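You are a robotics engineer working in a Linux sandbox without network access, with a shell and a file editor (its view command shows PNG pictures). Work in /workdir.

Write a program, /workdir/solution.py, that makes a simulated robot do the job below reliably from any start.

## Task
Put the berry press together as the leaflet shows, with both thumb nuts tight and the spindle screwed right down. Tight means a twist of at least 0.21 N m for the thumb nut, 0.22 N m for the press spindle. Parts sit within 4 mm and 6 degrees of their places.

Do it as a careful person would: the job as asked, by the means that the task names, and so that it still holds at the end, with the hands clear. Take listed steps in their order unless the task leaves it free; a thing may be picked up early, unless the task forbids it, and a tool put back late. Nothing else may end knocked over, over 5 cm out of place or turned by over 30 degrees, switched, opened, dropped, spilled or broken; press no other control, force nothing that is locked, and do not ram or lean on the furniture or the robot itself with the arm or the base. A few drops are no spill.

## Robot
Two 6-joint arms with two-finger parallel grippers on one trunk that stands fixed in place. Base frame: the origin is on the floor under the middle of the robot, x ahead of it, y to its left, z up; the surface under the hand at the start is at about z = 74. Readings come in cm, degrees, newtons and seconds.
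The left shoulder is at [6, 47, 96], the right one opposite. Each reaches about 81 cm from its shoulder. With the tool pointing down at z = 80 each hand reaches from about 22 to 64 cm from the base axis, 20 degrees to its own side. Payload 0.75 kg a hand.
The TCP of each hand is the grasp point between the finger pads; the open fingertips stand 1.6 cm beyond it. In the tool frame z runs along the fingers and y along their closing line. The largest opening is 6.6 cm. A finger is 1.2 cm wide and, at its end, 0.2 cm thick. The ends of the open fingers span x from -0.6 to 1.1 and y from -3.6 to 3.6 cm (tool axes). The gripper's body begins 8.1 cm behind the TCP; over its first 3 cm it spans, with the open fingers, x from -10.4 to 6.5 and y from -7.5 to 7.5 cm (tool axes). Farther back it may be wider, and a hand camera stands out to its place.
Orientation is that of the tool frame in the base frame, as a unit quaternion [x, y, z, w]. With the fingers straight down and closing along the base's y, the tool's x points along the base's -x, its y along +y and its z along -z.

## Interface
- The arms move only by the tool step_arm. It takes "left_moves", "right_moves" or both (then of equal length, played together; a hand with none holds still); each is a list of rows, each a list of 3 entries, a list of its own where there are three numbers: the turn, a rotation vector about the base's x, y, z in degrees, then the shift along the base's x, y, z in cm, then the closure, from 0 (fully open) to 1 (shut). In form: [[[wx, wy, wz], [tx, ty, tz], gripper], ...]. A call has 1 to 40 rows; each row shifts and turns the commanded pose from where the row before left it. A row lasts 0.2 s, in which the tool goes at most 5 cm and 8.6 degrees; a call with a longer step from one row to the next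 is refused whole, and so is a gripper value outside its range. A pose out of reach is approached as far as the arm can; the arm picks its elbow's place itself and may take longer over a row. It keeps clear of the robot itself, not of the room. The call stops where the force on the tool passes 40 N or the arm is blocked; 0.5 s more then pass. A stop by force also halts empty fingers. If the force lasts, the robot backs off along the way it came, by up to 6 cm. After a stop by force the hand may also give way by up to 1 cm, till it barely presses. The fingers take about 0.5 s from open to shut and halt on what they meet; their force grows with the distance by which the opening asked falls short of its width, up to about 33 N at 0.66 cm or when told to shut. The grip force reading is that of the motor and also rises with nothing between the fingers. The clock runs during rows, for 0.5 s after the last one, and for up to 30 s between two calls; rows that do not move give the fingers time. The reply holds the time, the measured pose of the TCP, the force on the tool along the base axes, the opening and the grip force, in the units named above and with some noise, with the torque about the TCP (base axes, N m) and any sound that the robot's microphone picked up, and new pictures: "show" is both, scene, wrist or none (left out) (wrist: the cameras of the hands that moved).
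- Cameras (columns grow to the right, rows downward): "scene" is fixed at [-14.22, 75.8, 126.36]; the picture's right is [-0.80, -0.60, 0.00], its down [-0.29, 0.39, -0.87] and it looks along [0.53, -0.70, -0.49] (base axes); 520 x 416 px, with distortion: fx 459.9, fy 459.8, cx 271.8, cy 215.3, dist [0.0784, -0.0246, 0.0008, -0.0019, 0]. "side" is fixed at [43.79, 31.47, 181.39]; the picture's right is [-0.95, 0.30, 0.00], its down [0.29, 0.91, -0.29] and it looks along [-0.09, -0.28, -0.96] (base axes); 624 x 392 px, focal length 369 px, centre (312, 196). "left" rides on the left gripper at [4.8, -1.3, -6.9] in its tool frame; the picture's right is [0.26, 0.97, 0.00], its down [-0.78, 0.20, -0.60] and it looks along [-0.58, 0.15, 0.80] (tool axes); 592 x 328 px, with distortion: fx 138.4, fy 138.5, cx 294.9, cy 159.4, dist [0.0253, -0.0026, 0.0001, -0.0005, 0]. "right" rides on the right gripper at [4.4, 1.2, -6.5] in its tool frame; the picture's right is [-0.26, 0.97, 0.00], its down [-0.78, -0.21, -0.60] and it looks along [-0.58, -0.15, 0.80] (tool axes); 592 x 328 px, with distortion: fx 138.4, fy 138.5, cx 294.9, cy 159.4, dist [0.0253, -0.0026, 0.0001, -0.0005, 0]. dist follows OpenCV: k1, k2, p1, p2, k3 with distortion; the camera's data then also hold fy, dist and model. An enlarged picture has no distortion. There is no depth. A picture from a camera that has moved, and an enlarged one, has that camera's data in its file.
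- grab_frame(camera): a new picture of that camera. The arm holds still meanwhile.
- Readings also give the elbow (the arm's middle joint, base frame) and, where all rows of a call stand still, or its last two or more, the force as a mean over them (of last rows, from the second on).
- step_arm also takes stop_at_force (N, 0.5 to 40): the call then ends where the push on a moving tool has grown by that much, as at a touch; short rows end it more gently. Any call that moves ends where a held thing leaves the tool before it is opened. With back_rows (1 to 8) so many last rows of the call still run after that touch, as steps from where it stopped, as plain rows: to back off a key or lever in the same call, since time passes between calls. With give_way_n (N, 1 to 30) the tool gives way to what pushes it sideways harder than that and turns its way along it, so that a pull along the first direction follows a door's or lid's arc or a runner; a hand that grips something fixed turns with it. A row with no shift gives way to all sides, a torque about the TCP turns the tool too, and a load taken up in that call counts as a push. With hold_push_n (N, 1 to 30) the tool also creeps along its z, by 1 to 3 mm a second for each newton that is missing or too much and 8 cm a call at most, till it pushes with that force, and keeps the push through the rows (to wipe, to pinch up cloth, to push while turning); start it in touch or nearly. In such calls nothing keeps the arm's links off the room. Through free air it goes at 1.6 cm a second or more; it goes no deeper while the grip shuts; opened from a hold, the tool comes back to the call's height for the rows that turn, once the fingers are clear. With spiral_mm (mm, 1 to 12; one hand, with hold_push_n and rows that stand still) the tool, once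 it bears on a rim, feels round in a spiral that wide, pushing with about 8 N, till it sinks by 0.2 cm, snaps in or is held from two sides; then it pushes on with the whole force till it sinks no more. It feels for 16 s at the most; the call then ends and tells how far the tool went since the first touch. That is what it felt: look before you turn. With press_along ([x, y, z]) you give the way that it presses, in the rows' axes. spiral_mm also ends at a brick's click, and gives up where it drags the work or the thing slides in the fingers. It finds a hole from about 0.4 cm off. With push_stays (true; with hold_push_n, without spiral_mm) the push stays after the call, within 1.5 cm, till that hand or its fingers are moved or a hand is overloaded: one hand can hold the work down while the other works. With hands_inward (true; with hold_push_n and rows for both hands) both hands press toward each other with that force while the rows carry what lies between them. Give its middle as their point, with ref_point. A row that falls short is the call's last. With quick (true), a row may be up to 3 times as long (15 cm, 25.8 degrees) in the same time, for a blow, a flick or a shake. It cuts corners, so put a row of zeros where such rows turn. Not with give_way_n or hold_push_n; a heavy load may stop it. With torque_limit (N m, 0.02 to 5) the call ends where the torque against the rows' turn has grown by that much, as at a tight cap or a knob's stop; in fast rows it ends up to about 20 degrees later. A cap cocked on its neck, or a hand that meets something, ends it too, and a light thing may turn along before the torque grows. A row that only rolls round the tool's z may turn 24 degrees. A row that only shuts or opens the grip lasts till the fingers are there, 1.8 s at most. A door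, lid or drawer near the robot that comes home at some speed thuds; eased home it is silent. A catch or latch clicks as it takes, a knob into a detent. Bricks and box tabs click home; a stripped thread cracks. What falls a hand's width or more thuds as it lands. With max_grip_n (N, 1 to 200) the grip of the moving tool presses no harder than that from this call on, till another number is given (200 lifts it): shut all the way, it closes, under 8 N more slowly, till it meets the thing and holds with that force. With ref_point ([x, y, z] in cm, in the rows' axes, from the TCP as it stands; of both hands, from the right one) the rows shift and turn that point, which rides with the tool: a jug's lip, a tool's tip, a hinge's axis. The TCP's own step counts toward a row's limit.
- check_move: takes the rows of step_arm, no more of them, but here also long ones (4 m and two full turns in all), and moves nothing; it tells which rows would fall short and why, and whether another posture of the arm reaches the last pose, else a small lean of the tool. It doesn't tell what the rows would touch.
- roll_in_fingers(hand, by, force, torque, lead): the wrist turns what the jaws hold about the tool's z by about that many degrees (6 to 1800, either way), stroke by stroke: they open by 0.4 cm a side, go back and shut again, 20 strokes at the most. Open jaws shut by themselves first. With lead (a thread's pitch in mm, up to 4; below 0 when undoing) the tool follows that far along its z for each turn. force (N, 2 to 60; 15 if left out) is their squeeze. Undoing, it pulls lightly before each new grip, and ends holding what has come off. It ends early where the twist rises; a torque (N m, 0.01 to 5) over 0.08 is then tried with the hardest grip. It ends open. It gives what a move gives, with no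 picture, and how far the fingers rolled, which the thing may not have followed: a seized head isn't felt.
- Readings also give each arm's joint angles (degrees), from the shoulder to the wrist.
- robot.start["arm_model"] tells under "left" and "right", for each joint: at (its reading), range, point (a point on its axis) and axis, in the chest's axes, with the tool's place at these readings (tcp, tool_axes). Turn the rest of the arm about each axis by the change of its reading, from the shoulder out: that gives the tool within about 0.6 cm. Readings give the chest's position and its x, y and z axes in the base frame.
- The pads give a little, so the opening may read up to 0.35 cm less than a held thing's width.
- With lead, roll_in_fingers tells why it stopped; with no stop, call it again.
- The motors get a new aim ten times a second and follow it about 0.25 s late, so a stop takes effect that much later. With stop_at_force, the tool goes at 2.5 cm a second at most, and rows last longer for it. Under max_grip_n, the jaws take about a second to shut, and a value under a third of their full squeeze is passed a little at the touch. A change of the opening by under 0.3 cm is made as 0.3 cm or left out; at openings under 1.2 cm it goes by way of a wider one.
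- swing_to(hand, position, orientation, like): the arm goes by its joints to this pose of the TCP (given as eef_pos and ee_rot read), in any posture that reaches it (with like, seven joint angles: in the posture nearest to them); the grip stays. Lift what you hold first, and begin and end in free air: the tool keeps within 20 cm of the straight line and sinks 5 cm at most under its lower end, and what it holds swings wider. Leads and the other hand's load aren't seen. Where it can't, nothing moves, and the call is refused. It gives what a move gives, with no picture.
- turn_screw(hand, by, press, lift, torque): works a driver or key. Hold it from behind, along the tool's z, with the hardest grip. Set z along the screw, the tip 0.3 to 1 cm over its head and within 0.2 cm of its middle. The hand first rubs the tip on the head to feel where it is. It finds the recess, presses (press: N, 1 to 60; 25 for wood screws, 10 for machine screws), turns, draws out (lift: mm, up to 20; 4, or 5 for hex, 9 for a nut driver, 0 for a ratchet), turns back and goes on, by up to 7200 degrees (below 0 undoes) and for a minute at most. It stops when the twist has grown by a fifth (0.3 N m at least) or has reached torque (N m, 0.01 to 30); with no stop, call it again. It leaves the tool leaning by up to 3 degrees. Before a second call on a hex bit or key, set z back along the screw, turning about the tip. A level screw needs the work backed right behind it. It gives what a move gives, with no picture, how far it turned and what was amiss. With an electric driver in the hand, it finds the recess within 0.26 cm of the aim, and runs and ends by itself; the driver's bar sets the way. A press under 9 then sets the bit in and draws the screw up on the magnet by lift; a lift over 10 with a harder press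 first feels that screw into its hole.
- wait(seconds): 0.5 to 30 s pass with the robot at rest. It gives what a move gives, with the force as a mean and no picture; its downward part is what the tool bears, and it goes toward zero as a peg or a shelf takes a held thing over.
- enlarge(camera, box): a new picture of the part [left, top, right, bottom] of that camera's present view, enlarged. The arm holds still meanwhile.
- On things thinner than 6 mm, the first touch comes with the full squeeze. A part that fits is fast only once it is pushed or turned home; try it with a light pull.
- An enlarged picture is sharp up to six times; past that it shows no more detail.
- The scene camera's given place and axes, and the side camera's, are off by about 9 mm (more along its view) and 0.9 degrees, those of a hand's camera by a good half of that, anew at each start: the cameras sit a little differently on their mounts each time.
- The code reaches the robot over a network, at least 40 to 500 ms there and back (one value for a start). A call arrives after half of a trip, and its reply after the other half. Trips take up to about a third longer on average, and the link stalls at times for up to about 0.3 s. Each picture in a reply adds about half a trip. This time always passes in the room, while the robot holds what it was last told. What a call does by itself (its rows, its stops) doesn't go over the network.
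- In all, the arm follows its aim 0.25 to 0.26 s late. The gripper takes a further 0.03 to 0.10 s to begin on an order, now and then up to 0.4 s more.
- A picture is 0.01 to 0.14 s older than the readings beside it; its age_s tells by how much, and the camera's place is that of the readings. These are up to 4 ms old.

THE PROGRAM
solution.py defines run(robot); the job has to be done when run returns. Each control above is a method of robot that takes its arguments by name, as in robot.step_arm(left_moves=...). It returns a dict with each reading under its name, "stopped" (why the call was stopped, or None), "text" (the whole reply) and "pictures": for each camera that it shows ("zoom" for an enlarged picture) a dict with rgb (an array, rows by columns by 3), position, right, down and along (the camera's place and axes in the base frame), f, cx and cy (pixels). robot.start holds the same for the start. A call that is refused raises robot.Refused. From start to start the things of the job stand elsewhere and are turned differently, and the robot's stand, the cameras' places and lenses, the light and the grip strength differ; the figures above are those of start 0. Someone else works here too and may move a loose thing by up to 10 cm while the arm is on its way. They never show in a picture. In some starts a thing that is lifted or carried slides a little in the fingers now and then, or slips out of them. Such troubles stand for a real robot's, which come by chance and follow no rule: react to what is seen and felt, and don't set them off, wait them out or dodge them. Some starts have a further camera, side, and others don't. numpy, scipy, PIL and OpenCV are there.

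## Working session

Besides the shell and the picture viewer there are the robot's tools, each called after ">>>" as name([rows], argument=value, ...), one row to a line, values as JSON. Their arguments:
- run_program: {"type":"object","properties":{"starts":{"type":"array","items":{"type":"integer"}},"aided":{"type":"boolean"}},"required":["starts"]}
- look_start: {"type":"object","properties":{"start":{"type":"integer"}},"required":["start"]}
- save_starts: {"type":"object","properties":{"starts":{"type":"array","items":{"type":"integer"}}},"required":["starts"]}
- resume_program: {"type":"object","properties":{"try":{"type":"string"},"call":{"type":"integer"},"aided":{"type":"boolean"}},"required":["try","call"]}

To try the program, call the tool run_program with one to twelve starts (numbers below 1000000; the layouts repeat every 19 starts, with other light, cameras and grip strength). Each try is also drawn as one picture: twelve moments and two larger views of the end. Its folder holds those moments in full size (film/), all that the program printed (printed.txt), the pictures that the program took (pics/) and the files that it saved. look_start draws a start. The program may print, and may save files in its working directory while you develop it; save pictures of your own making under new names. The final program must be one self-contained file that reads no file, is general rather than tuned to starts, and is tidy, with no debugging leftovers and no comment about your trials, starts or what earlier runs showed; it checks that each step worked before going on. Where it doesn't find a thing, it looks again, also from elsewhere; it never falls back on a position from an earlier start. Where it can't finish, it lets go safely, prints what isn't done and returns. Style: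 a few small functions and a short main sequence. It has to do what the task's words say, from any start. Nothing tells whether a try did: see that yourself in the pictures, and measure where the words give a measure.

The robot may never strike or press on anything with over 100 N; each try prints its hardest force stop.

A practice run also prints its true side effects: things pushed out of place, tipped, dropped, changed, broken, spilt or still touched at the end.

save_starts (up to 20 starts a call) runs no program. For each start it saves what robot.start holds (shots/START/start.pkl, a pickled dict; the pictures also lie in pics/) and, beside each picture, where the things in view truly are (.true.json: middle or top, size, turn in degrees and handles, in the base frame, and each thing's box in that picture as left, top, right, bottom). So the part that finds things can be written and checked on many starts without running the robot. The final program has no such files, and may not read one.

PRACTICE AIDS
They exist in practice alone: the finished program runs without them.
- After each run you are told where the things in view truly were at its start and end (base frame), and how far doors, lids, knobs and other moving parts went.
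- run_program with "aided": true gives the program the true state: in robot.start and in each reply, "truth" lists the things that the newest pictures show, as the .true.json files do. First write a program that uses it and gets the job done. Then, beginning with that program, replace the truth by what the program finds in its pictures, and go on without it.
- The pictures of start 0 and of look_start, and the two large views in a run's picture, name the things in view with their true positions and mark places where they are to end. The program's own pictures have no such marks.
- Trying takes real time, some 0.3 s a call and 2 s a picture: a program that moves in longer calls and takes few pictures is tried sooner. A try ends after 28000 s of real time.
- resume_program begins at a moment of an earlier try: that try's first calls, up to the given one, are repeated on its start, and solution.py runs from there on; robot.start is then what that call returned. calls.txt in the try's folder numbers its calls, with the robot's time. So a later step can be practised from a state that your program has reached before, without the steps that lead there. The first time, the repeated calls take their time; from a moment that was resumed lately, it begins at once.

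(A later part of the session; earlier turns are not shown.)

```bash
cd /workdir/dev; cat core.py world.py
```

```text
from collections import namedtuple

import cv2
import numpy as np
from scipy.spatial import cKDTree
from scipy.spatial.transform import Rotation


# ------------------------------------------------------------------ poses (4 x 4; cm and degrees)

def shift(x=0., y=0., z=0.):
    T = np.eye(4)
    T[:3, 3] = x, y, z
    return T


def motion(steps):
    """Poses from steps: a shift and a rotation vector."""
    steps = np.array(steps, float)
    T = np.tile(np.eye(4), steps.shape[:-1] + (1, 1))
    T[..., :3, :3] = Rotation.from_rotvec(steps[..., 3:], degrees=True).as_matrix()
    T[..., :3, 3] = steps[..., :3]
    return T


def turn(axis, angles):
    """Turns about the x (0), y (1) or z (2) axis."""
    c, s = np.cos(np.radians(angles)), np.sin(np.radians(angles))
    i, j = (axis + 1) % 3, (axis + 2) % 3
    T = np.tile(np.eye(4), np.shape(angles) + (1, 1))
    T[..., i, i], T[..., i, j], T[..., j, i], T[..., j, j] = c, -s, s, c
    return T


def rx(angles): return turn(0, angles)
def ry(angles): return turn(1, angles)
def rz(angles): return turn(2, angles)


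inv, norm = np.linalg.inv, np.linalg.norm
UP = np.array([0., 0., 1.])


def unit(v):
    return v / (norm(v, axis=-1, keepdims=True) + 1e-12)


def carry(T, points):
    return np.asarray(points, float) @ np.swapaxes(T[..., :3, :3], -1, -2) + (T[:3, 3] if T.ndim == 2 else T[..., None, :3, 3])


def gap(A, B):
    """The step (world axes) from pose A to pose B."""
    between = Rotation.from_matrix(B[..., :3, :3] @ np.swapaxes(A[..., :3, :3], -1, -2))
    return np.concatenate([B[..., :3, 3] - A[..., :3, 3], between.as_rotvec(degrees=True)], -1)


def nudge(T, steps):
    """Pose T after steps in world axes."""
    U = motion(steps) @ T
    U[..., :3, 3] = T[..., :3, 3] + np.asarray(steps)[..., :3]
    return U


def lean(T):
    """Angle between a pose's z and the vertical."""
    return np.degrees(np.arccos(np.clip(T[..., 2, 2], -1, 1)))


def heading(T):
    return np.degrees(np.arctan2(T[1, 0] - T[0, 1], T[0, 0] + T[1, 1]))


def grid(*axes):
    return np.stack(np.meshgrid(*axes, indexing='ij'), -1).reshape(-1, len(axes))


def span(half, step):
    n = int(np.ceil(half / step - 1e-9))
    return np.arange(-n, n + 1) * step


def spread(shifts, turns, frame=shift()):
    """Covariance of a step with these deviations along and about a frame's axes."""
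    change = gap(shift(), frame @ motion(np.eye(6) / 100) @ inv(frame)).T * 100
    return change * np.r_[np.ones(3) * shifts, np.ones(3) * turns] ** 2 @ change.T


# ------------------------------------------------------------------ shapes

COLOUR = dict(  # of a side, of a top
    oak=((180, 130, 80), (225, 185, 130)), beech=((190, 155, 110), (230, 200, 150)), board=((110, 85, 65), (135, 100, 82)), table=((88, 112, 94),) * 2,
    blue=((45, 60, 75), (90, 112, 138)), steel=((65, 68, 70), (215, 215, 215)), brass=((160, 125, 35), (230, 195, 80)),
    dark=((40, 40, 42),) * 2, hole=((40, 28, 20),) * 2, rod=((100, 88, 80),) * 2, bright=((205, 205, 208),) * 2,
    shade=((50, 58, 68),) * 2)


class Solid:
    """A convex body spanned over a stack of rings of points."""

    def __init__(self, stuff, rings, smooth=False):
        rings = np.asarray(rings, float)
        self.stuff, self.points = stuff, rings.reshape(-1, 3)
        self.centre = self.points.mean(0)
        self.radius = norm(self.points - self.centre, axis=1).max()
        after = np.roll(rings, -1, 1)
        sides = np.cross(after[1:] - rings[:-1], rings[1:] - after[:-1])
        caps = np.cross(rings[[0, -1]], after[[0, -1]]).sum(1)
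        normals = unit(np.vstack([sides.reshape(-1, 3), caps]))
        on = np.vstack([rings[:-1].reshape(-1, 3), rings[[0, -1], 0]])
        self.normals = normals * np.sign(((on - self.centre) * normals).sum(1))[:, None]
        self.offsets = (self.normals * on).sum(1)
        m, n = rings.shape[:2]
        face = np.arange((m - 1) * n).reshape(m - 1, n)
        below, above = np.vstack([np.full(n, face.size), face]), np.vstack([face, np.full(n, face.size + 1)])
        self.a = np.vstack([self.points, rings[:-1].reshape(-1, 3)])
        self.b = np.vstack([after.reshape(-1, 3), rings[1:].reshape(-1, 3)])
        self.faces = np.c_[np.r_[below.ravel(), face.ravel()], np.r_[above.ravel(), np.roll(face, 1, 1).ravel()]]
        self.crease = np.r_[np.ones(m * n, bool), np.full(face.size, not smooth)]


def block(stuff, levels, at=shift()):
    """levels: (half x, half y, z) from the bottom up."""
    return Solid(stuff, carry(at, [[(x, y, z), (-x, y, z), (-x, -y, z), (x, -y, z)] for x, y, z in levels]))


def box(stuff, xs, ys, zs):
    return block(stuff, [(np.ptp(xs) / 2, np.ptp(ys) / 2, z) for z in zs], shift(np.mean(xs), np.mean(ys)))


def lathe(stuff, levels, at=shift(), n=24):
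    """levels: (radius, z) from the bottom up."""
    a, k = np.arange(n) * 2 * np.pi / n, 2 / (1 + np.cos(np.pi / n))
    return Solid(stuff, carry(at, [np.c_[k * r * np.cos(a), k * r * np.sin(a), np.full(n, z)] for r, z in levels]), True)


def rounded(stuff, x, y, z0, z1, r):
    """A block whose edges are so round that only its outline shows."""
    corner = np.radians(np.repeat([0, 90, 180, 270], 3) + np.tile([0, 45, 90], 4))
    inner = np.repeat([(1, 1), (-1, 1), (-1, -1), (1, -1)], 3, axis=0) * [x - r, y - r]
    levels = [(0.1, z0), (0.7, z0 + 0.3 * r), (1, z0 + r), (1, z1 - r), (0.7, z1 - 0.3 * r), (0.1, z1)]
    solid = Solid(stuff, [np.c_[inner + k * r * np.c_[np.cos(corner), np.sin(corner)], np.full(12, z)] for k, z in levels])
    solid.crease[:] = False
    return solid


def ring(stuff, profile, n=8):
    """A ring of n straight walls with this cross-section (distance from the axis, z)."""
    t = np.tan(np.pi / n)
    return [Solid(stuff, carry(rz(360 * k / n), [[(r, s * t * r, z) for r, z in profile] for s in (-1, 1)])) for k in range(n)]


class Model:
    """Solids that move together, with their edges (from a to b) and a cloud of points along these."""

    def __init__(self, solids):
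        self.solids = solids
        self.a, self.b, self.crease = (np.concatenate([getattr(s, k) for s in solids]) for k in ('a', 'b', 'crease'))
        self.normals = np.concatenate([s.normals[s.faces] for s in solids])
        self.centres, self.radii = np.array([s.centre for s in solids]), np.array([s.radius for s in solids])
        dense = np.vstack([np.linspace(a, b, int(norm(b - a) / 0.4) + 2) for a, b in zip(self.a, self.b)])
        self.cloud = dense[np.unique(np.round(dense / 0.5), axis=0, return_index=True)[1]]
        self.low, self.high = self.a.min(0), self.a.max(0)
        self.middle, self.corners = (self.low + self.high) / 2, grid(*np.c_[self.low, self.high])


def cast(scene, eye, rays):
    """Depth, colour, index in the scene (a list of model and pose) and gloss of what each ray from the eye meets first."""
    depth, colour, which, glossy = np.full(len(rays), 1e3), np.zeros((len(rays), 3)), np.full(len(rays), -1), np.zeros(len(rays), bool)
    for index, (model, T) in enumerate(scene):
        origin, ways = carry(inv(T), eye), rays @ T[:3, :3]
        to = model.centres - origin
        near = (to * to).sum(1) - (ways @ to.T) ** 2 < model.radii ** 2
        for k in np.flatnonzero(near.any(0)):
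            solid, i = model.solids[k], np.flatnonzero(near[:, k])
            slope = ways[i] @ solid.normals.T
            t = (solid.offsets - solid.normals @ origin) / np.where(slope == 0, 1e-9, slope)
            entries = np.where(slope < 0, t, -1e9)
            entry = entries.max(1)
            hit = (entry < np.where(slope >= 0, t, 1e9).min(1)) & (entry > 0) & (entry < depth[i] - 1e-4)
            lit = np.clip(solid.normals[entries[hit].argmax(1)] @ T[2, :3], 0, 1) ** 4
            i = i[hit]
            depth[i], which[i], colour[i], glossy[i] = entry[hit], index, np.c_[1 - lit, lit] @ COLOUR[solid.stuff], solid.stuff == 'brass'
    return depth, colour, which, glossy


# ------------------------------------------------------------------ edges in pictures

Edges = namedtuple('Edges', 'thing point along step')


def balance(across):
    """Weights by which edges of each direction count about alike, however long they are."""
    way = np.round(np.arctan2(across[:, 1], across[:, 0]) * 6 / np.pi).astype(int) % 6
    weight = (np.bincount(way)[way] + len(way) / 20 + 2) ** -0.7
    return weight / weight.sum()


class View:
    """A picture without distortion. `read` is the camera's pose as given, `pose` as believed."""

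    def __init__(self, picture):
        self.f = np.array([picture['f'], picture.get('fy', picture['f'])])
        self.c = np.array([picture['cx'], picture['cy']]) - 0.5
        rgb = np.ascontiguousarray(picture['rgb'])
        self.size, valid = np.array(rgb.shape[1::-1]), np.ones(rgb.shape[:2], np.uint8)
        if picture.get('dist') is not None:
            K = np.array([[self.f[0], 0, self.c[0]], [0, self.f[1], self.c[1]], [0, 0, 1]])
            maps = cv2.initUndistortRectifyMap(K, np.array(picture['dist'], float), None, K, tuple(self.size), cv2.CV_32FC1)
            rgb = cv2.remap(rgb, *maps, cv2.INTER_CUBIC, borderMode=cv2.BORDER_REPLICATE)
            valid = cv2.remap(valid, *maps, cv2.INTER_NEAREST)
        self.valid = cv2.erode(np.pad(valid, 1), np.ones((7, 7)))
        self.rgb, self.maps = cv2.GaussianBlur(rgb.astype(np.float32), (0, 0), 0.8), {}
        self.read = shift(*picture['position'])
        self.read[:3, :3] = Rotation.from_matrix(np.c_[picture['right'], picture['down'], picture['along']]).as_matrix()
        self.pose = self.read

    def project(self, points):
        p = carry(inv(self.pose), points)
        return p[..., :2] / np.maximum(p[..., 2:], 0.05) * self.f + self.c

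    def rays(self, pixels):
        return unit(np.c_[(pixels - self.c) / self.f, np.ones(len(pixels))]) @ self.pose[:3, :3].T

    def inside(self, pixels):
        u, v = np.clip(pixels + 1.5, 0, self.size + 1).astype(int).T
        return self.valid[v, u] > 0

    def colours(self, pixels):
        return cv2.remap(self.rgb, pixels.astype(np.float32), None, cv2.INTER_LINEAR, borderMode=cv2.BORDER_REPLICATE)

    def frame(self, points, most):
        """The box to enlarge, by `most` times at the most, so that it holds these points."""
        pixels = np.clip(self.project(points), 0, self.size)
        half = self.size / 2 * np.clip(((np.ptp(pixels, axis=0) + 16) / self.size).max(), 1 / most, 1)
        middle = np.clip((pixels.min(0) + pixels.max(0)) / 2, half, self.size - half)
        return np.round(np.r_[middle - half, middle + half]).astype(int).tolist()

    def across(self, point, along):
        """The normals of edges in the picture."""
        return unit(self.project(point + 0.01 * along) - self.project(point))[:, ::-1] * [1, -1]

    def outline(self, scene, wanted, spacing=4):
        """Points on the visible edges of the wanted things, with the step of colour to be expected at each.

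        The picture supplies the brightness of what is glossy, and the colour of what lies far behind an edge."""
        eye, found = self.pose[:3, 3], []
        for index in wanted:
            model, T = scene[index]
            front = np.einsum('efk,ek->ef', model.normals, carry(inv(T), eye) - model.a) > 0
            edge = np.where(model.crease, front.any(1), front[:, 0] != front[:, 1])
            a, b = carry(T, model.a[edge]), carry(T, model.b[edge])
            depth = np.maximum(((a + b) / 2 - eye) @ self.pose[:3, 2], 4)
            length = np.minimum(norm(self.project(a) - self.project(b), axis=1), 2 * norm(a - b, axis=1) * self.f[0] / depth)
            total = np.r_[0, np.cumsum(length)]
            marks = np.arange(spacing / 2, total[-1], spacing)
            k = np.searchsorted(total, marks) - 1
            found.append((np.full(len(k), index), a[k] + ((marks - total[k]) / length[k])[:, None] * (b - a)[k], unit(b - a)[k]))
        thing, point, along = (np.concatenate(x) for x in zip(*found))
        keep = self.inside(self.project(point)) & ((point - eye) @ self.pose[:3, 2] > 3.5)
        thing, point, along = thing[keep], point[keep], along[keep]
        pixel, across = self.project(point), self.across(point, along)
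        beside = np.vstack([self.rays(pixel + s * across) for s in (-0.05, 0.05, -1.2, 1.2)])
        depth, colour, which, glossy = (x.reshape(4, len(point), *x.shape[1:]) for x in cast(scene, eye, beside))
        distance = norm(point - eye, axis=1)
        aside = np.array([[-1], [1], [-1], [1]]) * np.where(glossy, 1 + 0.15 * self.f[0] / distance, 6)
        seen = self.colours(pixel + aside[..., None] * across) if len(point) else colour
        colour[glossy] *= np.clip(seen[glossy, :1] / colour[glossy, :1], 0.3, 1.3)
        colour = np.where(((which <= 0) & (depth > distance + 12))[..., None], seen, colour)
        step = colour[1] - colour[0]
        keep = (np.abs(depth[:2].min(0) - distance) < 0.15) & (norm(step, axis=1) > 18)
        keep &= norm(step - colour[3] + colour[2], axis=1) < 0.6 * norm(step, axis=1)
        return Edges(thing[keep], point[keep], along[keep], step[keep])

    def match(self, edges, reach):
        """For each edge point: the normal, how many pixels along it the picture has that edge, and a weight."""
        across = self.across(edges.point, edges.along)
        comb = grid(np.arange(-reach - 2, reach + 3), [-1.3, 0, 1.3])
        pixels = self.project(edges.point)[:, None] + comb @ np.stack([across, across[:, ::-1] * [1, -1]], 1)
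        colour = self.colours(pixels).reshape(len(across), -1, 3, 3).mean(2)
        change = np.einsum('ntc,nc->nt', colour[:, 2:] - colour[:, :-2], unit(edges.step))
        strength = 2 * change / (colour[:, 2:] + colour[:, :-2] + 60).mean(2)
        worth = np.minimum(strength[:, 1:-1], 0.5) * (change[:, 1:-1] >= change[:, :-2]) * (change[:, 1:-1] > change[:, 2:])
        t = np.arange(-reach, reach + 1)
        i, k = np.arange(len(across)), (worth * np.exp(-(t / reach) ** 2)).argmax(1)
        before, peak, after = change[i, k], change[i, k + 1], change[i, k + 2]
        miss = t[k] + np.clip(0.5 * (before - after) / np.minimum(before - 2 * peak + after, -1e-6), -0.5, 0.5)
        return across, miss, np.clip((worth[i, k] - 0.05) / 0.2, 0, 1)

    def pull(self, point, across, frame):
        """Pixels that edge points move along their normals per step in a frame's axes."""
        p = carry(inv(self.pose), point)
        g = across * self.f / p[:, 2:]
        way = np.c_[g, -(g * p[:, :2]).sum(1) / p[:, 2]] @ self.pose[:3, :3].T @ frame[:3, :3]
        return np.c_[way, np.radians(np.cross(carry(inv(frame), point), way))]

    def edge_map(self, tint, sector, scale):
        """A shrunken map of how strong a step of this tint and direction is near each pixel."""
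        if (tint, scale) not in self.maps:
            small = cv2.resize(self.rgb, None, fx=scale, fy=scale, interpolation=cv2.INTER_AREA)
            tinted, level = small @ unit(np.array(tint, np.float32)), 4 * small.mean(2) + 120
            self.maps[tint, scale] = [cv2.Sobel(tinted, -1, *d) / level for d in ((1, 0), (0, 1))]
        if (tint, sector, scale) not in self.maps:
            (gx, gy), c, s = self.maps[tint, scale], float(np.cos(sector * np.pi / 8)), float(np.sin(sector * np.pi / 8))
            strength = np.clip((gx * c + gy * s - 1.2 * np.abs(gy * c - gx * s)) * 1000, 0, 255).astype(np.uint8)
            self.maps[tint, sector, scale] = np.pad(cv2.GaussianBlur(cv2.dilate(strength, np.ones((3, 3))), (3, 3), 0.7), 1)
        return self.maps[tint, sector, scale]

    def rate(self, edges, moves, slack):
        """How well the edges lie on the picture's, to within `slack` pixels, after each of the moves."""
        if not len(edges.point):
            return np.zeros(len(moves))
        across, scale = self.across(edges.point, edges.along), min(1., 2. / slack)
        sectors = np.round(np.arctan2(across[:, 1], across[:, 0]) * 8 / np.pi) % 16
        tints = np.round(edges.step / np.abs(edges.step).max(1, keepdims=True))
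        keys, key_of = np.unique(np.c_[tints, sectors].astype(int), axis=0, return_inverse=True)
        maps = np.array([self.edge_map(tuple(key[:3]), key[3], scale) for key in keys])
        K = np.diag([*self.f * scale, 1])
        K[:2, 2] = (self.c + 0.5) * scale + 1
        cameras = (K @ (inv(self.pose) @ moves)[:, :3]).astype(np.float32)
        points, weights, scores = np.c_[edges.point, np.ones(len(across))].T.astype(np.float32), np.float32(balance(across) / 255), []
        for chunk in np.array_split(cameras, 1 + len(moves) * len(across) // 200000):
            p = chunk @ points
            u, v = (np.clip(p[:, i] / np.maximum(p[:, 2], 0.1), 0, maps.shape[2 - i] - 1).astype(np.int32) for i in (0, 1))
            scores.append(maps[key_of.ravel(), v, u] @ weights)
        return np.concatenate(scores)
from core import *


# ------------------------------------------------------------------ the press
# The world's frame has its origin on the board, where the middle of the press's base belongs.

BOARD_X, BOARD_Y, TABLE_Z = (-19, 11), (-39, 39), -1.2
RACK = [shift(-7.5 + 7 * i, 17 + 5.5 * j) @ rz(-90) for j in range(4) for i in range(2)]
POST_STANDS = [shift(7.5, 20), shift(7.5, 28)]
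HOLDER = shift(5, -33)
RODS = [shift(y=8.6), shift(y=-8.6)]
ROD_TOP, BEAM_TOP = 16.4, 15


def base_solids():
    """The tray with its pockets, the rods on their blocks and the spout."""
    solids = [lathe('shade', [(7.09, 0.3), (7.09, 2.02)], n=32), lathe('blue', [(3.63, 1.9), (3.63, 2.03)])]
    solids += ring('blue', [(6.87, 0.3), (7.19, 0.3), (7.19, 2.51), (6.87, 2.51)], 32)
    solids += ring('steel', [(5.25, 2), (5.76, 2), (5.76, 3.81), (5.37, 3.81), (5.25, 3.56)])
    solids += ring('steel', [(3.33, 2), (3.75, 2), (3.75, 3.56), (3.63, 3.81), (3.33, 3.81)])
    c, s = np.cos(np.pi / 8), np.sin(np.pi / 8)
    wedge = [[(w / s, 0, z), (5.4, (w - 5.4 * s) / c, z), (5.4, (5.4 * s - w) / c, z)] for w, z in ((1.29, 2), (1.29, 3.56), (1.41, 3.81))]
    solids += [Solid('steel', carry(rz(22.5 + 45 * k), wedge)) for k in range(8)]
    for rod in RODS:
        solids += [block('blue', [(2.14, 1.78, 0), (2.14, 1.78, 1.95)], rod), lathe('rod', [(0.39, 1.95), (0.39, 15.05)], rod, 16),
                   lathe('bright', [(0.39, 15.05), (0.39, 16.15), (0.3, ROD_TOP)], rod, 16)]
    return solids + [box('blue', (-9.97, -7.1), (-1.11, 1.11), (1.13, 2.07))]


def rack_solids():
    """The staves' racks and the spindle's holder."""
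    return [lathe('oak', [(1.7, 0), (1.7, 3.2)], HOLDER), lathe('hole', [(0.7, 3.1), (0.7, 3.205)], HOLDER),
            *(block('oak', [(1.3, 1.85, 0), (1.3, 1.85, 1.38)], slot) for slot in RACK),
            *(block('hole', [(0.75, 1.3, 1.3), (0.75, 1.3, 1.385)], slot) for slot in RACK)]


STANDS = Model(rack_solids())
BOARD = Model([box('board', BOARD_X, BOARD_Y, (TABLE_Z, 0))])
TABLE = Model([box('table', (-150, 150), (-200, 200), (-3, TABLE_Z))])
PLATFORM = Model([box('dark', (-20, 18), (-60, 60), (77.5, 83.5))])  # the robot's own, in its base frame
GROUND = [(TABLE, shift()), (BOARD, shift()), (STANDS, shift())]


def floor_at(points):
    """Height of the board or the table under these points."""
    x, y = points[..., 0], points[..., 1]
    return np.where((x > BOARD_X[0]) & (x < BOARD_X[1]) & (np.abs(y) < BOARD_Y[1]), 0, TABLE_Z)


# ------------------------------------------------------------------ the gripper (tool axes)

PAD_X, TIP_Z, WIDEST = 0.3, 1.65, 6.6
BODY = [((-1.8, 2.3), (-7.5, 7.5), (-10.7, -8.1)), ((-2.9, 3.5), (-5, 5), (-10.7, -9.7)),  # rail and its plate,
        ((2.5, 6.3), (-2.6, 2.6), (-10.8, -6.6)), ((-10.4, 0), (-2.4, 2.4), (-15.5, -8.8)),  # the two cameras,
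        ((-3, 3), (-3, 3), (-24, -10))]                                                    # the wrist
BODY_MODEL = Model([box('dark', *limits) for limits in BODY])
LIMB = Model([box('dark', (-5, 5), (-4, 4), (-5, 33))])


def finger(side):
    """Its end, and the rest."""
    rings = [[(x, side * y, z) for x, y in ((x0, inner), (x1, inner), (x1, outer), (x0, outer))] for x0, x1, inner, outer, z in
             ((-0.2, 0.81, 0, 0.115, TIP_Z), (-1.98, 1.9, 0.49, 2.28, -3.52), (-2.6, 3.2, 0.6, 2.9, -5), (-2.4, 3, 0.6, 2.9, -8.1))]
    return Model([Solid('dark', rings[:2])]), Model([Solid('dark', rings[1:3]), Solid('dark', rings[2:])])


FINGERS = [(finger(side)[piece], side) for piece in (0, 1) for side in (1, -1)]


def gripper_room(points, opening):
    """About how far points (tool axes) are from the gripper; its body counts as 5 mm larger."""
    x, y, z = points[..., 0], np.abs(points[..., 1]), points[..., 2]
    back, out = np.minimum(TIP_Z - z, 6.5), y - opening / 2
    room = np.maximum(np.maximum(np.abs(z + 3.2) - 4.85, np.abs(x - PAD_X) - 0.6 - 0.2 * back - 0.02 * back ** 2), np.maximum(-out, out - 0.2 - 0.38 * back))
    for (x0, x1), (_, y1), (z0, z1) in BODY:
        room = np.minimum(room, np.maximum(np.maximum(np.maximum(x0 - x, x - x1), np.maximum(z0 - z, z - z1)), y - y1) - 0.5)
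    return room


def open_room(points):
    """How far points are from the board, the table and the leaflet that leans behind them."""
    x, y, z = np.moveaxis(points, -1, 0)
    return np.minimum(z - floor_at(points), 13.5 + 0.55 * z + 2 * np.maximum(-26 - y, 0) - x)


def tool_room(tools, openings, cloud):
    """The least distance from the gripper to its surroundings, for each tool pose."""
    openings = np.broadcast_to(openings, len(tools))
    tips = grid([-0.3, 0.9], [-0.5, 0.5], [TIP_Z]) * np.c_[np.ones(len(tools)), openings + 0.4, np.ones(len(tools))][:, None]
    room = np.minimum(open_room(carry(tools, tips)).min(1), open_room(carry(tools, BODY_MODEL.a[:, :3])).min(1) - 0.3)
    for i, (tool, opening) in enumerate(zip(tools, openings)):
        if room[i] > 0:
            points = (cloud - tool[:3, 3]) @ tool[:3, :3]
            near = points[(points[:, 2] < 3) & (np.abs(points[:, 1]) < 9)]
            room[i] = gripper_room(near, opening).min(initial=room[i])
    return room


# ------------------------------------------------------------------ the parts


class Spot:
    """Where a part is let go (on the base or in the world), how far it slides down to get there, and how little that is liked.

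    turns: the ways in which it may be turned there, if these are more than its look-alikes."""

    def __init__(self, place, rise=0., cost=0., on=None, turns=None):
        self.place, self.rise, self.cost, self.on, self.turns = place, rise, cost, on, turns

    @property
    def pose(self):
        return self.on.pose @ self.place if self.on else self.place


PLAY = 0.8  # the fingers open this much wider than what they take


class Kind:
    """A sort of part: its shape, how often it repeats in a turn, how it rests on a flat, and its grasps.

    rests: (turn, cost of putting it down so; None: never). holds: (frame whose y is the closing line, width, its distance past the TCP, cost)."""

    def __init__(self, name, weight, solids, repeats, rests, holds):
        self.name, self.weight, self.model, self.round = name, weight, Model(solids), repeats > 2
        inner = [(s.centre + 0.75 * (point - s.centre), s.stuff) for s in solids if s.stuff != 'hole' for point in Model([s]).cloud]
        self.samples, stuffs = map(np.array, zip(*(inner[int(k)] for k in np.linspace(0, len(inner) - 1, 60))))
        self.stuffs, self.stuff_of = np.unique(stuffs, return_inverse=True)
        self.foot = self.model.corners * [0.85, 0.85, 0] * (name in ('hoop', 'beam'))
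        self.turns = rz(np.arange(repeats) * 360 / repeats)
        self.rests = [self.grounded(T) for T, _ in rests]
        self.parks = [(self.grounded(T), cost) for T, cost in rests if cost is not None]
        grasps = [(tool, width, cost) for frame, width, depth, cost in holds for tool in frame @ ry(np.arange(0, 360, 7.5)) @ shift(-PAD_X, 0, -depth)
                  if gripper_room(carry(inv(tool), self.model.cloud), width + 0.3).min() > 0.1]
        self.grasps, self.widths, self.costs = map(np.array, zip(*grasps))

    def grounded(self, T):
        return shift(z=-carry(T, self.model.a)[:, 2].min()) @ T

    def nearest(self, pose, to):
        """Of the poses that look the same as `pose`, the one that is turned most like `to`."""
        if not self.round:
            alike = pose @ self.turns
            return alike[np.einsum('nij,ij->n', alike[:, :3, :3], to[:3, :3]).argmax()]
        return pose @ rz(heading(inv(pose) @ to))


def bore(radius, height, at=shift()):
    return lathe('hole', [(radius, -0.005), (radius, height + 0.005)], at, 16)


STAVE = Kind('stave', 0.2, [block('oak', [(0.7, 1.25, 0), (0.7, 1.25, 6.38)]), block('oak', [(0.38, 1.25, 6.38), (0.38, 1.25, 7.65), (0.13, 1.05, 8.2)])],
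             2, [(shift(), 2), (rx(90), None), (ry(90), None)],
             [(shift(z=5.6) @ rz(90), 1.4, 0.8, 0), (shift(z=7.2) @ rz(90), 0.76, 1.0, 0.5), (shift(z=5.6), 2.5, 0.8, 0.3), (shift(z=7.0), 2.5, 1.0, 0.6)])
HOOP = Kind('hoop', 0.5, ring('steel', [(4.94, 0), (5.47, 0), (5.47, 1.6), (4.94, 1.6)]) + [box('steel', (s * 5.4, s * 8.07), (-0.68, 0.68), (0, 1.6)) for s in (-1, 1)],
            2, [(shift(), 0)], [(shift(x, 0, 0.95), 1.36, 1.05, 0) for x in (-6.7, 6.7)])
RAM = Kind('ram', 0.6, [lathe('beech', [(2.85, 0), (3.19, 0.34), (3.19, 1.4)], n=32), lathe('beech', [(1.2, 1.4), (1.2, 9.5)])],
           24, [(shift(), 0), (ry(102), None)], [(shift(z=8.2), 2.4, 0.7, 0), (shift(z=6), 2.4, 0.7, 0.3)])
POST = Kind('post', 0.3, [lathe('oak', [(1.2, 0), (1.2, 11)]), bore(0.44, 11)],
            24, [(shift(), 0), (ry(90), None)], [(shift(z=z), 2.4, 0.4, cost) for z, cost in ((9.5, 0.3), (7.5, 0), (5.5, 0.1))])
BEAM = Kind('beam', 4.6, [box('blue', (-1.6, 1.6), (-10.2, 10.2), (0, 2)), bore(0.65, 2)] + [bore(0.47, 2, rod) for rod in RODS],
            2, [(shift(), 0), (ry(90), None)],
            [(shift(0, y, 1.1) @ rz(90), 3.2, 0.9, (y / 2) ** 2) for y in span(4, 2)] + [(shift(z=1.5) @ rz(90), 3.2, 1.05, 2)]
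            + [(shift(x, 0, 1) @ rx(90), 2, 0.9, 0) for x in (-0.7, 0.7)])
NUT = Kind('nut', 0.2, [lathe('brass', [(0.78, 0), (0.78, 0.5)]), lathe('brass', [(1.42, 0.5), (1.42, 1.6)]), bore(0.4, 1.6)],
           24, [(shift(), 0), (ry(90), 3), (ry(180), None)], [(shift(z=1.05), 2.84, 1.0, 0)])
SPINDLE = Kind('spindle', 0.5, [rounded('beech', 3.2, 0.79, 5.2, 7, 0.33), lathe('bright', [(1.1, 3.05), (1.1, 5.2)]),
                           lathe('bright', [(0.3, 0), (0.59, 0.68), (0.59, 3.05)], n=16)],
               2, [(rx(90), 1)], [(shift(z=6.2), 1.5, 0.95, 0), (shift(z=3.6) @ rz(90), 2.2, 0.9, 0.3)]
               + [(shift(x, 0, 6.1) @ rx(90), 1.8, 1.1, 1) for x in (-2.5, 2.5)])

BASE = Kind('base', 0, base_solids(), 1, [],  # it is pulled by the outer wall of a pocket, and pushed at its rim with empty fingers
            [(rz(way) @ shift(5.45, 0, 3.1) @ ry(tilt) @ rz(flip), 0.6 + tilt / 50, 0.95, tilt / 15) for way, tilt, flip in grid([135, 180, 225], [0, 15], [-90, 90])]
            + [(rz(way) @ shift(8.3, 0, 1.2) @ rx(tilt), 0, TIP_Z, 0) for way, tilt in grid([130, 145, 215, 230], [-25, 0, 25])])

SEATS = {  # on the base, in the leaflet's order: poses, and how far the part slides down
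    STAVE: ([rz(45 * k) @ shift(4.5, 0, 2) for k in range(8)], 1.8),
    HOOP: ([shift(z=8.38)], 1.8),
    RAM: ([shift(z=2)], 8.2),
    POST: ([rod @ shift(z=2) for rod in RODS], ROD_TOP - 2),
    BEAM: ([shift(z=BEAM_TOP - 2)], ROD_TOP - BEAM_TOP + 2),
    NUT: ([rod @ shift(z=ROD_TOP - 0.6) for rod in RODS], 0.6),
    SPINDLE: ([shift(z=BEAM_TOP - 1.4)], 1.4)}
THREADS = {NUT: (0.15, BEAM_TOP), SPINDLE: (0.175, BEAM_TOP - 3)}  # the pitch, and the height at which the part is tight
ANY_WAY = rz(np.arange(0, 360, 15))
SOCKETS = {STAVE: [Spot(slot, 1.4) for slot in RACK], SPINDLE: [Spot(HOLDER @ shift(z=0.15), 3.05, turns=ANY_WAY)]}


class Part:
    """doubt: the covariance of a step in the part's own axes. stray: the step by which a running fit has moved it.

    seat: its spot in the press, once it is there."""

    def __init__(self, kind, pose, doubt):
        self.kind, self.pose, self.doubt, self.stray, self.seat = kind, pose, 0, np.zeros(6), None
        self.loosen(doubt)

    def loosen(self, doubt):
        told = np.r_[np.ones(5), not self.kind.round]
        self.doubt = (self.doubt + doubt) * np.outer(told, told)

    @property
    def middle(self):
        return carry(self.pose, self.kind.model.middle)

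    @property
    def corners(self):
        return carry(self.pose, self.kind.model.corners)

    @property
    def cloud(self):
        return carry(self.pose, self.kind.model.cloud)

    def strayed_from(self, pose):
        return norm(self.corners - carry(pose, self.kind.model.corners), axis=1).max()

    def depth_in(self, spots):
        """How far the part reaches into one of these spots."""
        feet = [(self.pose[:3, 3] - spot.pose[:3, 3], spot.rise) for spot in spots if lean(self.pose) < 25]
        return max([0] + [rise - z for (x, y, z), rise in feet if np.hypot(x, y) < 1.2])
```

```bash
cd /workdir/dev; cat arm.py; cat job.py e8.py
```

```text
from world import *


# ------------------------------------------------------------------ one arm
# Joints: waist, shoulder (from upright), elbow (from straight), forearm roll, wrist pitch, wrist roll.

STIFFNESS = 2.3                                            # of shoulder and elbow, N m per degree
STICTION = np.array([0.13, 0.95, 0.42, 0.1, 0.12, 0.1])  # how far a joint's aim must lead it before it moves
DRAG = np.array([0, -0.33, -0.03, 0, 0, 0])                # the lead in the middle of that band
SAG = np.array([0, 0.55, 0.5, 0, 0, 0])                    # a further lag, which the force doesn't show
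LIMITS = np.array([[-150, -60, 10, -170, 8, -172], [150, 79, 150, 170, 123, 172]])


class Mishap(Exception):
    """Something went wrong that is worth another try."""


def ease(s):
    s = np.clip(s, 0, 1)
    return s * s * (3 - 2 * s)


class Hand:
    """An arm with its gripper and camera, in the world's frame.

    errors: true less read, as learnt from the pictures: six joints, the shoulder's place, a step of the camera's mount."""

    def __init__(self, robot, side, base):
        self.robot, self.side, self.base = robot, side, base
        model = robot.start['arm_model'][side]
        points = np.array(model['point'] + [model['tcp']])[[1, 3, 5, 7]]
        self.shoulder, self.lengths = points[0] + robot.start['chest position'], norm(np.diff(points, axis=0), axis=1)
        self.first_doubt = np.diag(np.square([1.5, 1.5, 2, 4, 3, 4, 1.2, 1.2, 0.6, 0, 0, 0, 0, 0, 0]))
        self.errors, self.doubt = np.zeros(15), self.first_doubt + np.diag(np.square([0] * 9 + [0.35, 0.35, 0.6, 0.4, 0.4, 0.4]))
        self.stray, self.closure, self.load, self.hold, self.hop = np.zeros(15), 0., None, None, None
        self.read = self.aim = self.solve(self.read_pose(robot.start))
        self.drift = 10
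        self.note(robot.start)
        self.mount = inv(self.read_pose(robot.start)) @ View(robot.start['pictures'][side]).read
        self.lens = View(robot.start['pictures'][side])

    # -- kinematics in the robot's base frame, and in the world's

    def chain(self, q):
        upper, fore, hand = self.lengths
        waist, shoulder, elbow, roll, pitch, twist = np.moveaxis(q, -1, 0)
        return shift(*self.shoulder) @ rz(waist) @ ry(shoulder) @ shift(z=upper) @ ry(elbow) @ shift(z=fore) @ rz(roll) @ ry(pitch) @ shift(z=hand) @ rz(twist)

    def solve(self, T, least_bend=0):
        upper, fore, hand = self.lengths
        x, y, z = np.moveaxis(T[..., :3, 3] - hand * T[..., :3, 2] - self.shoulder, -1, 0)
        elbow = np.arccos(np.clip((x * x + y * y + z * z - upper ** 2 - fore ** 2) / (2 * upper * fore), -1, np.cos(np.radians(least_bend))))
        shoulder = np.arctan2(np.hypot(x, y), z) - np.arctan2(fore * np.sin(elbow), upper + fore * np.cos(elbow))
        R = ry(-np.degrees(shoulder + elbow)) @ rz(-np.degrees(np.arctan2(y, x))) @ T
        return np.degrees(np.stack([np.arctan2(y, x), shoulder, elbow, np.arctan2(R[..., 1, 2], R[..., 0, 2]),
                                    np.arccos(np.clip(R[..., 2, 2], -1, 1)), np.arctan2(R[..., 2, 1], -R[..., 2, 0])], -1))

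    def tool_at(self, read, errors=None):
        errors = self.errors if errors is None else errors
        return self.base @ shift(*errors[6:9]) @ self.chain(read + errors[:6])

    def camera_at(self, read, errors=None):
        errors = self.errors if errors is None else errors
        return self.tool_at(read, errors) @ self.mount @ motion(errors[9:])

    def joints_for(self, tools):
        """The readings at which the tool truly has these poses, or comes as near as it can."""
        return np.clip(self.solve(inv(self.base @ shift(*self.errors[6:9])) @ tools, 25 + self.errors[2]) - self.errors[:6], *LIMITS)

    def slopes(self, pose_at):
        """Steps of the tool or the camera, in its own axes, per unit of each error."""
        moved = np.array([pose_at(self.read, self.errors + 0.01 * e) for e in np.eye(15)])
        return gap(shift(), inv(pose_at(self.read)) @ moved).T / 0.01

    @property
    def pose(self):
        return self.tool_at(self.read)

    def strain(self, tools):
        """How awkward these tool poses are for the arm; infinite where it can't hold them well."""
        _, shoulder, elbow, roll, pitch, twist = np.moveaxis(self.joints_for(tools), -1, 0)
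        cost = (np.maximum(48 - elbow, 0) / 16) ** 2 + ((180 - lean(tools)) / 40) ** 2 + (roll / 60) ** 2 + (20 / pitch) ** 2 + (twist / 150) ** 4
        fine = (elbow > 26) & (elbow < 135) & (shoulder < 77) & (np.abs(roll) < 150) & (pitch > 16) & (pitch < 118) & (np.abs(twist) < 165)
        return np.where(fine & (lean(tools) > 95), cost, np.inf)

    # -- readings

    def read_pose(self, reply):
        T = shift(*reply[self.side + '_eef_pos'])
        T[:3, :3] = Rotation.from_quat(reply[self.side + '_ee_rot']).as_matrix()
        return T

    def moved_to(self, read):
        travel = np.abs(read - self.read).max()
        self.doubt = self.doubt + np.diag(np.square([0.1] * 6 + [0.06] * 3 + [0] * 6)) * (0.05 + travel / 30)
        self.read, self.drift = read, self.drift + (travel / 10) ** 2
        self.carry_load()

    def carry_load(self):
        if self.load:
            self.load.pose = self.pose @ self.hold

    def note(self, reply, free=True):
        """Takes a reply in. In free air the force tells how far shoulder and elbow lag, and so where the motors aim."""
        self.moved_to(self.solve(self.read_pose(reply)))
        self.opening, self.torque = reply[self.side + '_finger_gap'], np.array(reply[self.side + '_ft_torque'])
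        self.force = np.array(reply.get(self.side + '_mean force', reply[self.side + '_contact_force']))
        wrists = self.chain(self.read + np.vstack([np.zeros(6), np.eye(6) / 100])) @ [0, 0, -self.lengths[2], 1]
        weight = self.load.kind.weight if self.load else 0
        self.lead = (wrists[0] - wrists[1:])[:, :3] @ (self.force + weight * UP) * np.degrees(1) / STIFFNESS * [0, 1, 1, 0, 0, 0]
        if free:
            self.drift = (self.drift + 0.05) / (self.drift + 1.05)
            self.aim = self.aim + self.drift * (self.read + self.lead - self.aim)
        if np.abs(self.read + self.lead - self.aim).max() > 8:
            self.aim = self.read + self.lead

    # -- moving

    def leads(self, path):
        """How far the aims have to lead on this way through joint readings."""
        reach = norm(carry(self.chain(path[-1]), [0, 0, -10])[:2] - self.shoulder[:2])
        slip, leads = np.zeros(6), []
        for step in np.diff(path, axis=0, prepend=[self.read]):
            slip = np.clip(slip + step / 0.12, -1, 1)
            leads.append((DRAG + slip * STICTION) * [1, reach / 55, 1, 1, 1, 1])
        return np.array(leads)

    def rows_to(self, aims):
        poses = self.chain(np.vstack([self.aim, aims]) - SAG)
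        steps, self.aim = gap(poses[:-1], poses[1:]), aims[-1]
        parts = np.ceil(np.maximum(norm(steps[:, :3], axis=1) / 4.9, norm(steps[:, 3:], axis=1) / 8.5) + 1e-6).astype(int)
        return [[list(step[3:]), list(step[:3]), self.closure] for step in np.repeat(steps / parts[:, None], parts, axis=0)]

    def send(self, rows, free, **options):
        for first in range(0, len(rows), 40):
            reply = self.robot.step_arm(**{self.side + '_moves': rows[first:first + 40]}, **options)
            self.note(reply, free and first + 40 >= len(rows))
            if reply['stopped']:
                self.aim, self.drift = self.read + self.lead, 10
                return reply['stopped']

    def follow(self, path, free=True, **options):
        """Runs through joint readings, a row each; tells why it was stopped, if it was. free: no touch is expected."""
        stopped = self.send(self.rows_to(path + self.leads(path)) + [[[0, 0, 0], [0, 0, 0], self.closure]] * 2, free, **options)
        if stopped and self.load:
            self.note(self.robot.wait(seconds=0.6), False)
        if self.load and self.opening < self.hop.width - 0.55:
            raise Mishap(f'the {self.load.kind.name} slipped out of the fingers')
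        if stopped and free:
            raise Mishap(stopped)
        return stopped

    def line(self, *goals, pace=1.5):
        """Joint readings along straight ways from pose to pose, at about `pace` cm a row."""
        poses = [self.pose]
        for goal in goals:
            step = gap(poses[-1], goal)
            rows = int(np.ceil(max(norm(step[:3]) / pace, norm(step[3:]) / 4) + 1e-6))
            poses += list(nudge(poses[-1], ease(np.arange(1, rows + 1) / rows)[:, None] * step))
        return self.joints_for(np.array(poses[1:]))

    def off(self, goal):
        """How far the tool, or the foot of its load, is beside where this pose has it; height counts less."""
        points = carry(self.hold, self.load.kind.foot) if self.load else [[0, 0, 1]]
        return norm((carry(goal, points) - carry(self.pose, points)) * [1, 1, 0.3], axis=1).max()

    def move(self, goal, within=0.3, pace=1.5, free=True):
        """Goes straight to a pose; tries again while it is farther off than that."""
        for _ in range(4):
            self.follow(self.line(goal, pace=pace), free)
            if self.off(goal) < within:
                break

    def haul(self, way):
        """Takes the tool along a way against a steady drag: the aims move on by what is still missing of the next short step."""
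        start, length = self.pose, norm(way)
        for _ in range(10 + int(2 * length)):
            done = (self.pose - start)[:3, 3] @ unit(way)
            missing = self.joints_for(shift(*unit(way) * (done + 0.7)) @ start) - self.read
            aims = np.linspace(self.aim, self.aim + missing * [2 if self.hop.width else 1, 1, 1, 1, 1, 0.5], 4)[1:]
            if done > length - 0.3 or self.send(self.rows_to(aims), False):
                break

    def open_to(self, opening, at=None, **options):
        """Moves the fingers, with the joints at rest in the middle of their friction."""
        rows = self.rows_to((self.read if at is None else self.joints_for(at)) + self.leads(self.read[None]))
        self.closure = float(np.clip(1 - opening / WIDEST, 0, 1))
        self.send(rows + [[[0, 0, 0], [0, 0, 0], self.closure]], False, **options)

    def picture(self, points=None):
        """What the hand's camera sees; enlarged to these points, if any are given."""
        if points is None:
            view = View(self.robot.grab_frame(camera=self.side)['pictures'][self.side])
        else:
            self.lens.pose = self.camera_at(self.read)
            view = View(self.robot.enlarge(camera=self.side, box=self.lens.frame(points, 5))['pictures']['zoom'])
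        self.moved_to(self.solve(view.read @ inv(self.mount)))
        view.source, view.joints, view.opening, view.pose = self, self.read, self.opening, self.camera_at(self.read)
        return view

    def limbs(self):
        """The arm's bulk, as models with their poses."""
        q = self.read + self.errors[:6]
        upper = self.base @ shift(*self.shoulder + self.errors[6:9]) @ rz(q[0]) @ ry(q[1])
        return [(LIMB, upper), (LIMB, upper @ shift(z=self.lengths[0]) @ ry(q[2])), (BODY_MODEL, self.pose)]


class Eye:
    """The fixed camera."""

    def __init__(self, robot, base):
        self.robot, self.lens = robot, View(robot.start['pictures']['scene'])
        self.pose, self.doubt, self.stray = base @ self.lens.read, spread(1.2, 1.2), np.zeros(6)

    def picture(self, points):
        self.lens.pose = self.pose
        view = View(self.robot.enlarge(camera='scene', box=self.lens.frame(points, 6))['pictures']['zoom'])
        view.source, view.pose = self, self.pose
        return view
def job(bench):
    if norm(bench.base.pose[:2,3])<1 and not any(p.seat for p in bench.parts):
        if not persist(bench,make_room): return 'room'
        for stop in way_in(bench)[0]:
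            if not persist(bench,slide_base,stop,1.2): return 'slide'
    for kind in SEATS:
        for seat in filling_order(bench,kind):
            if not any(p.seat is seat for p in bench.parts) and not persist(bench,fill,kind,seat): return kind.name
            if kind in THREADS and not persist(bench,tighten,next(p for p in bench.parts if p.seat is seat),[]): return 'tight '+kind.name
        if kind.name==UNTIL: return 'until'
    if not persist(bench,slide_base,np.zeros(2),4): return 'back'
UNTIL=None
@guarded
def run(robot):
    bench=Bench(Rec(robot)); get_bearings(bench)
    print('left:',job(bench))
    for hand in bench.hands: park(bench,hand)
```

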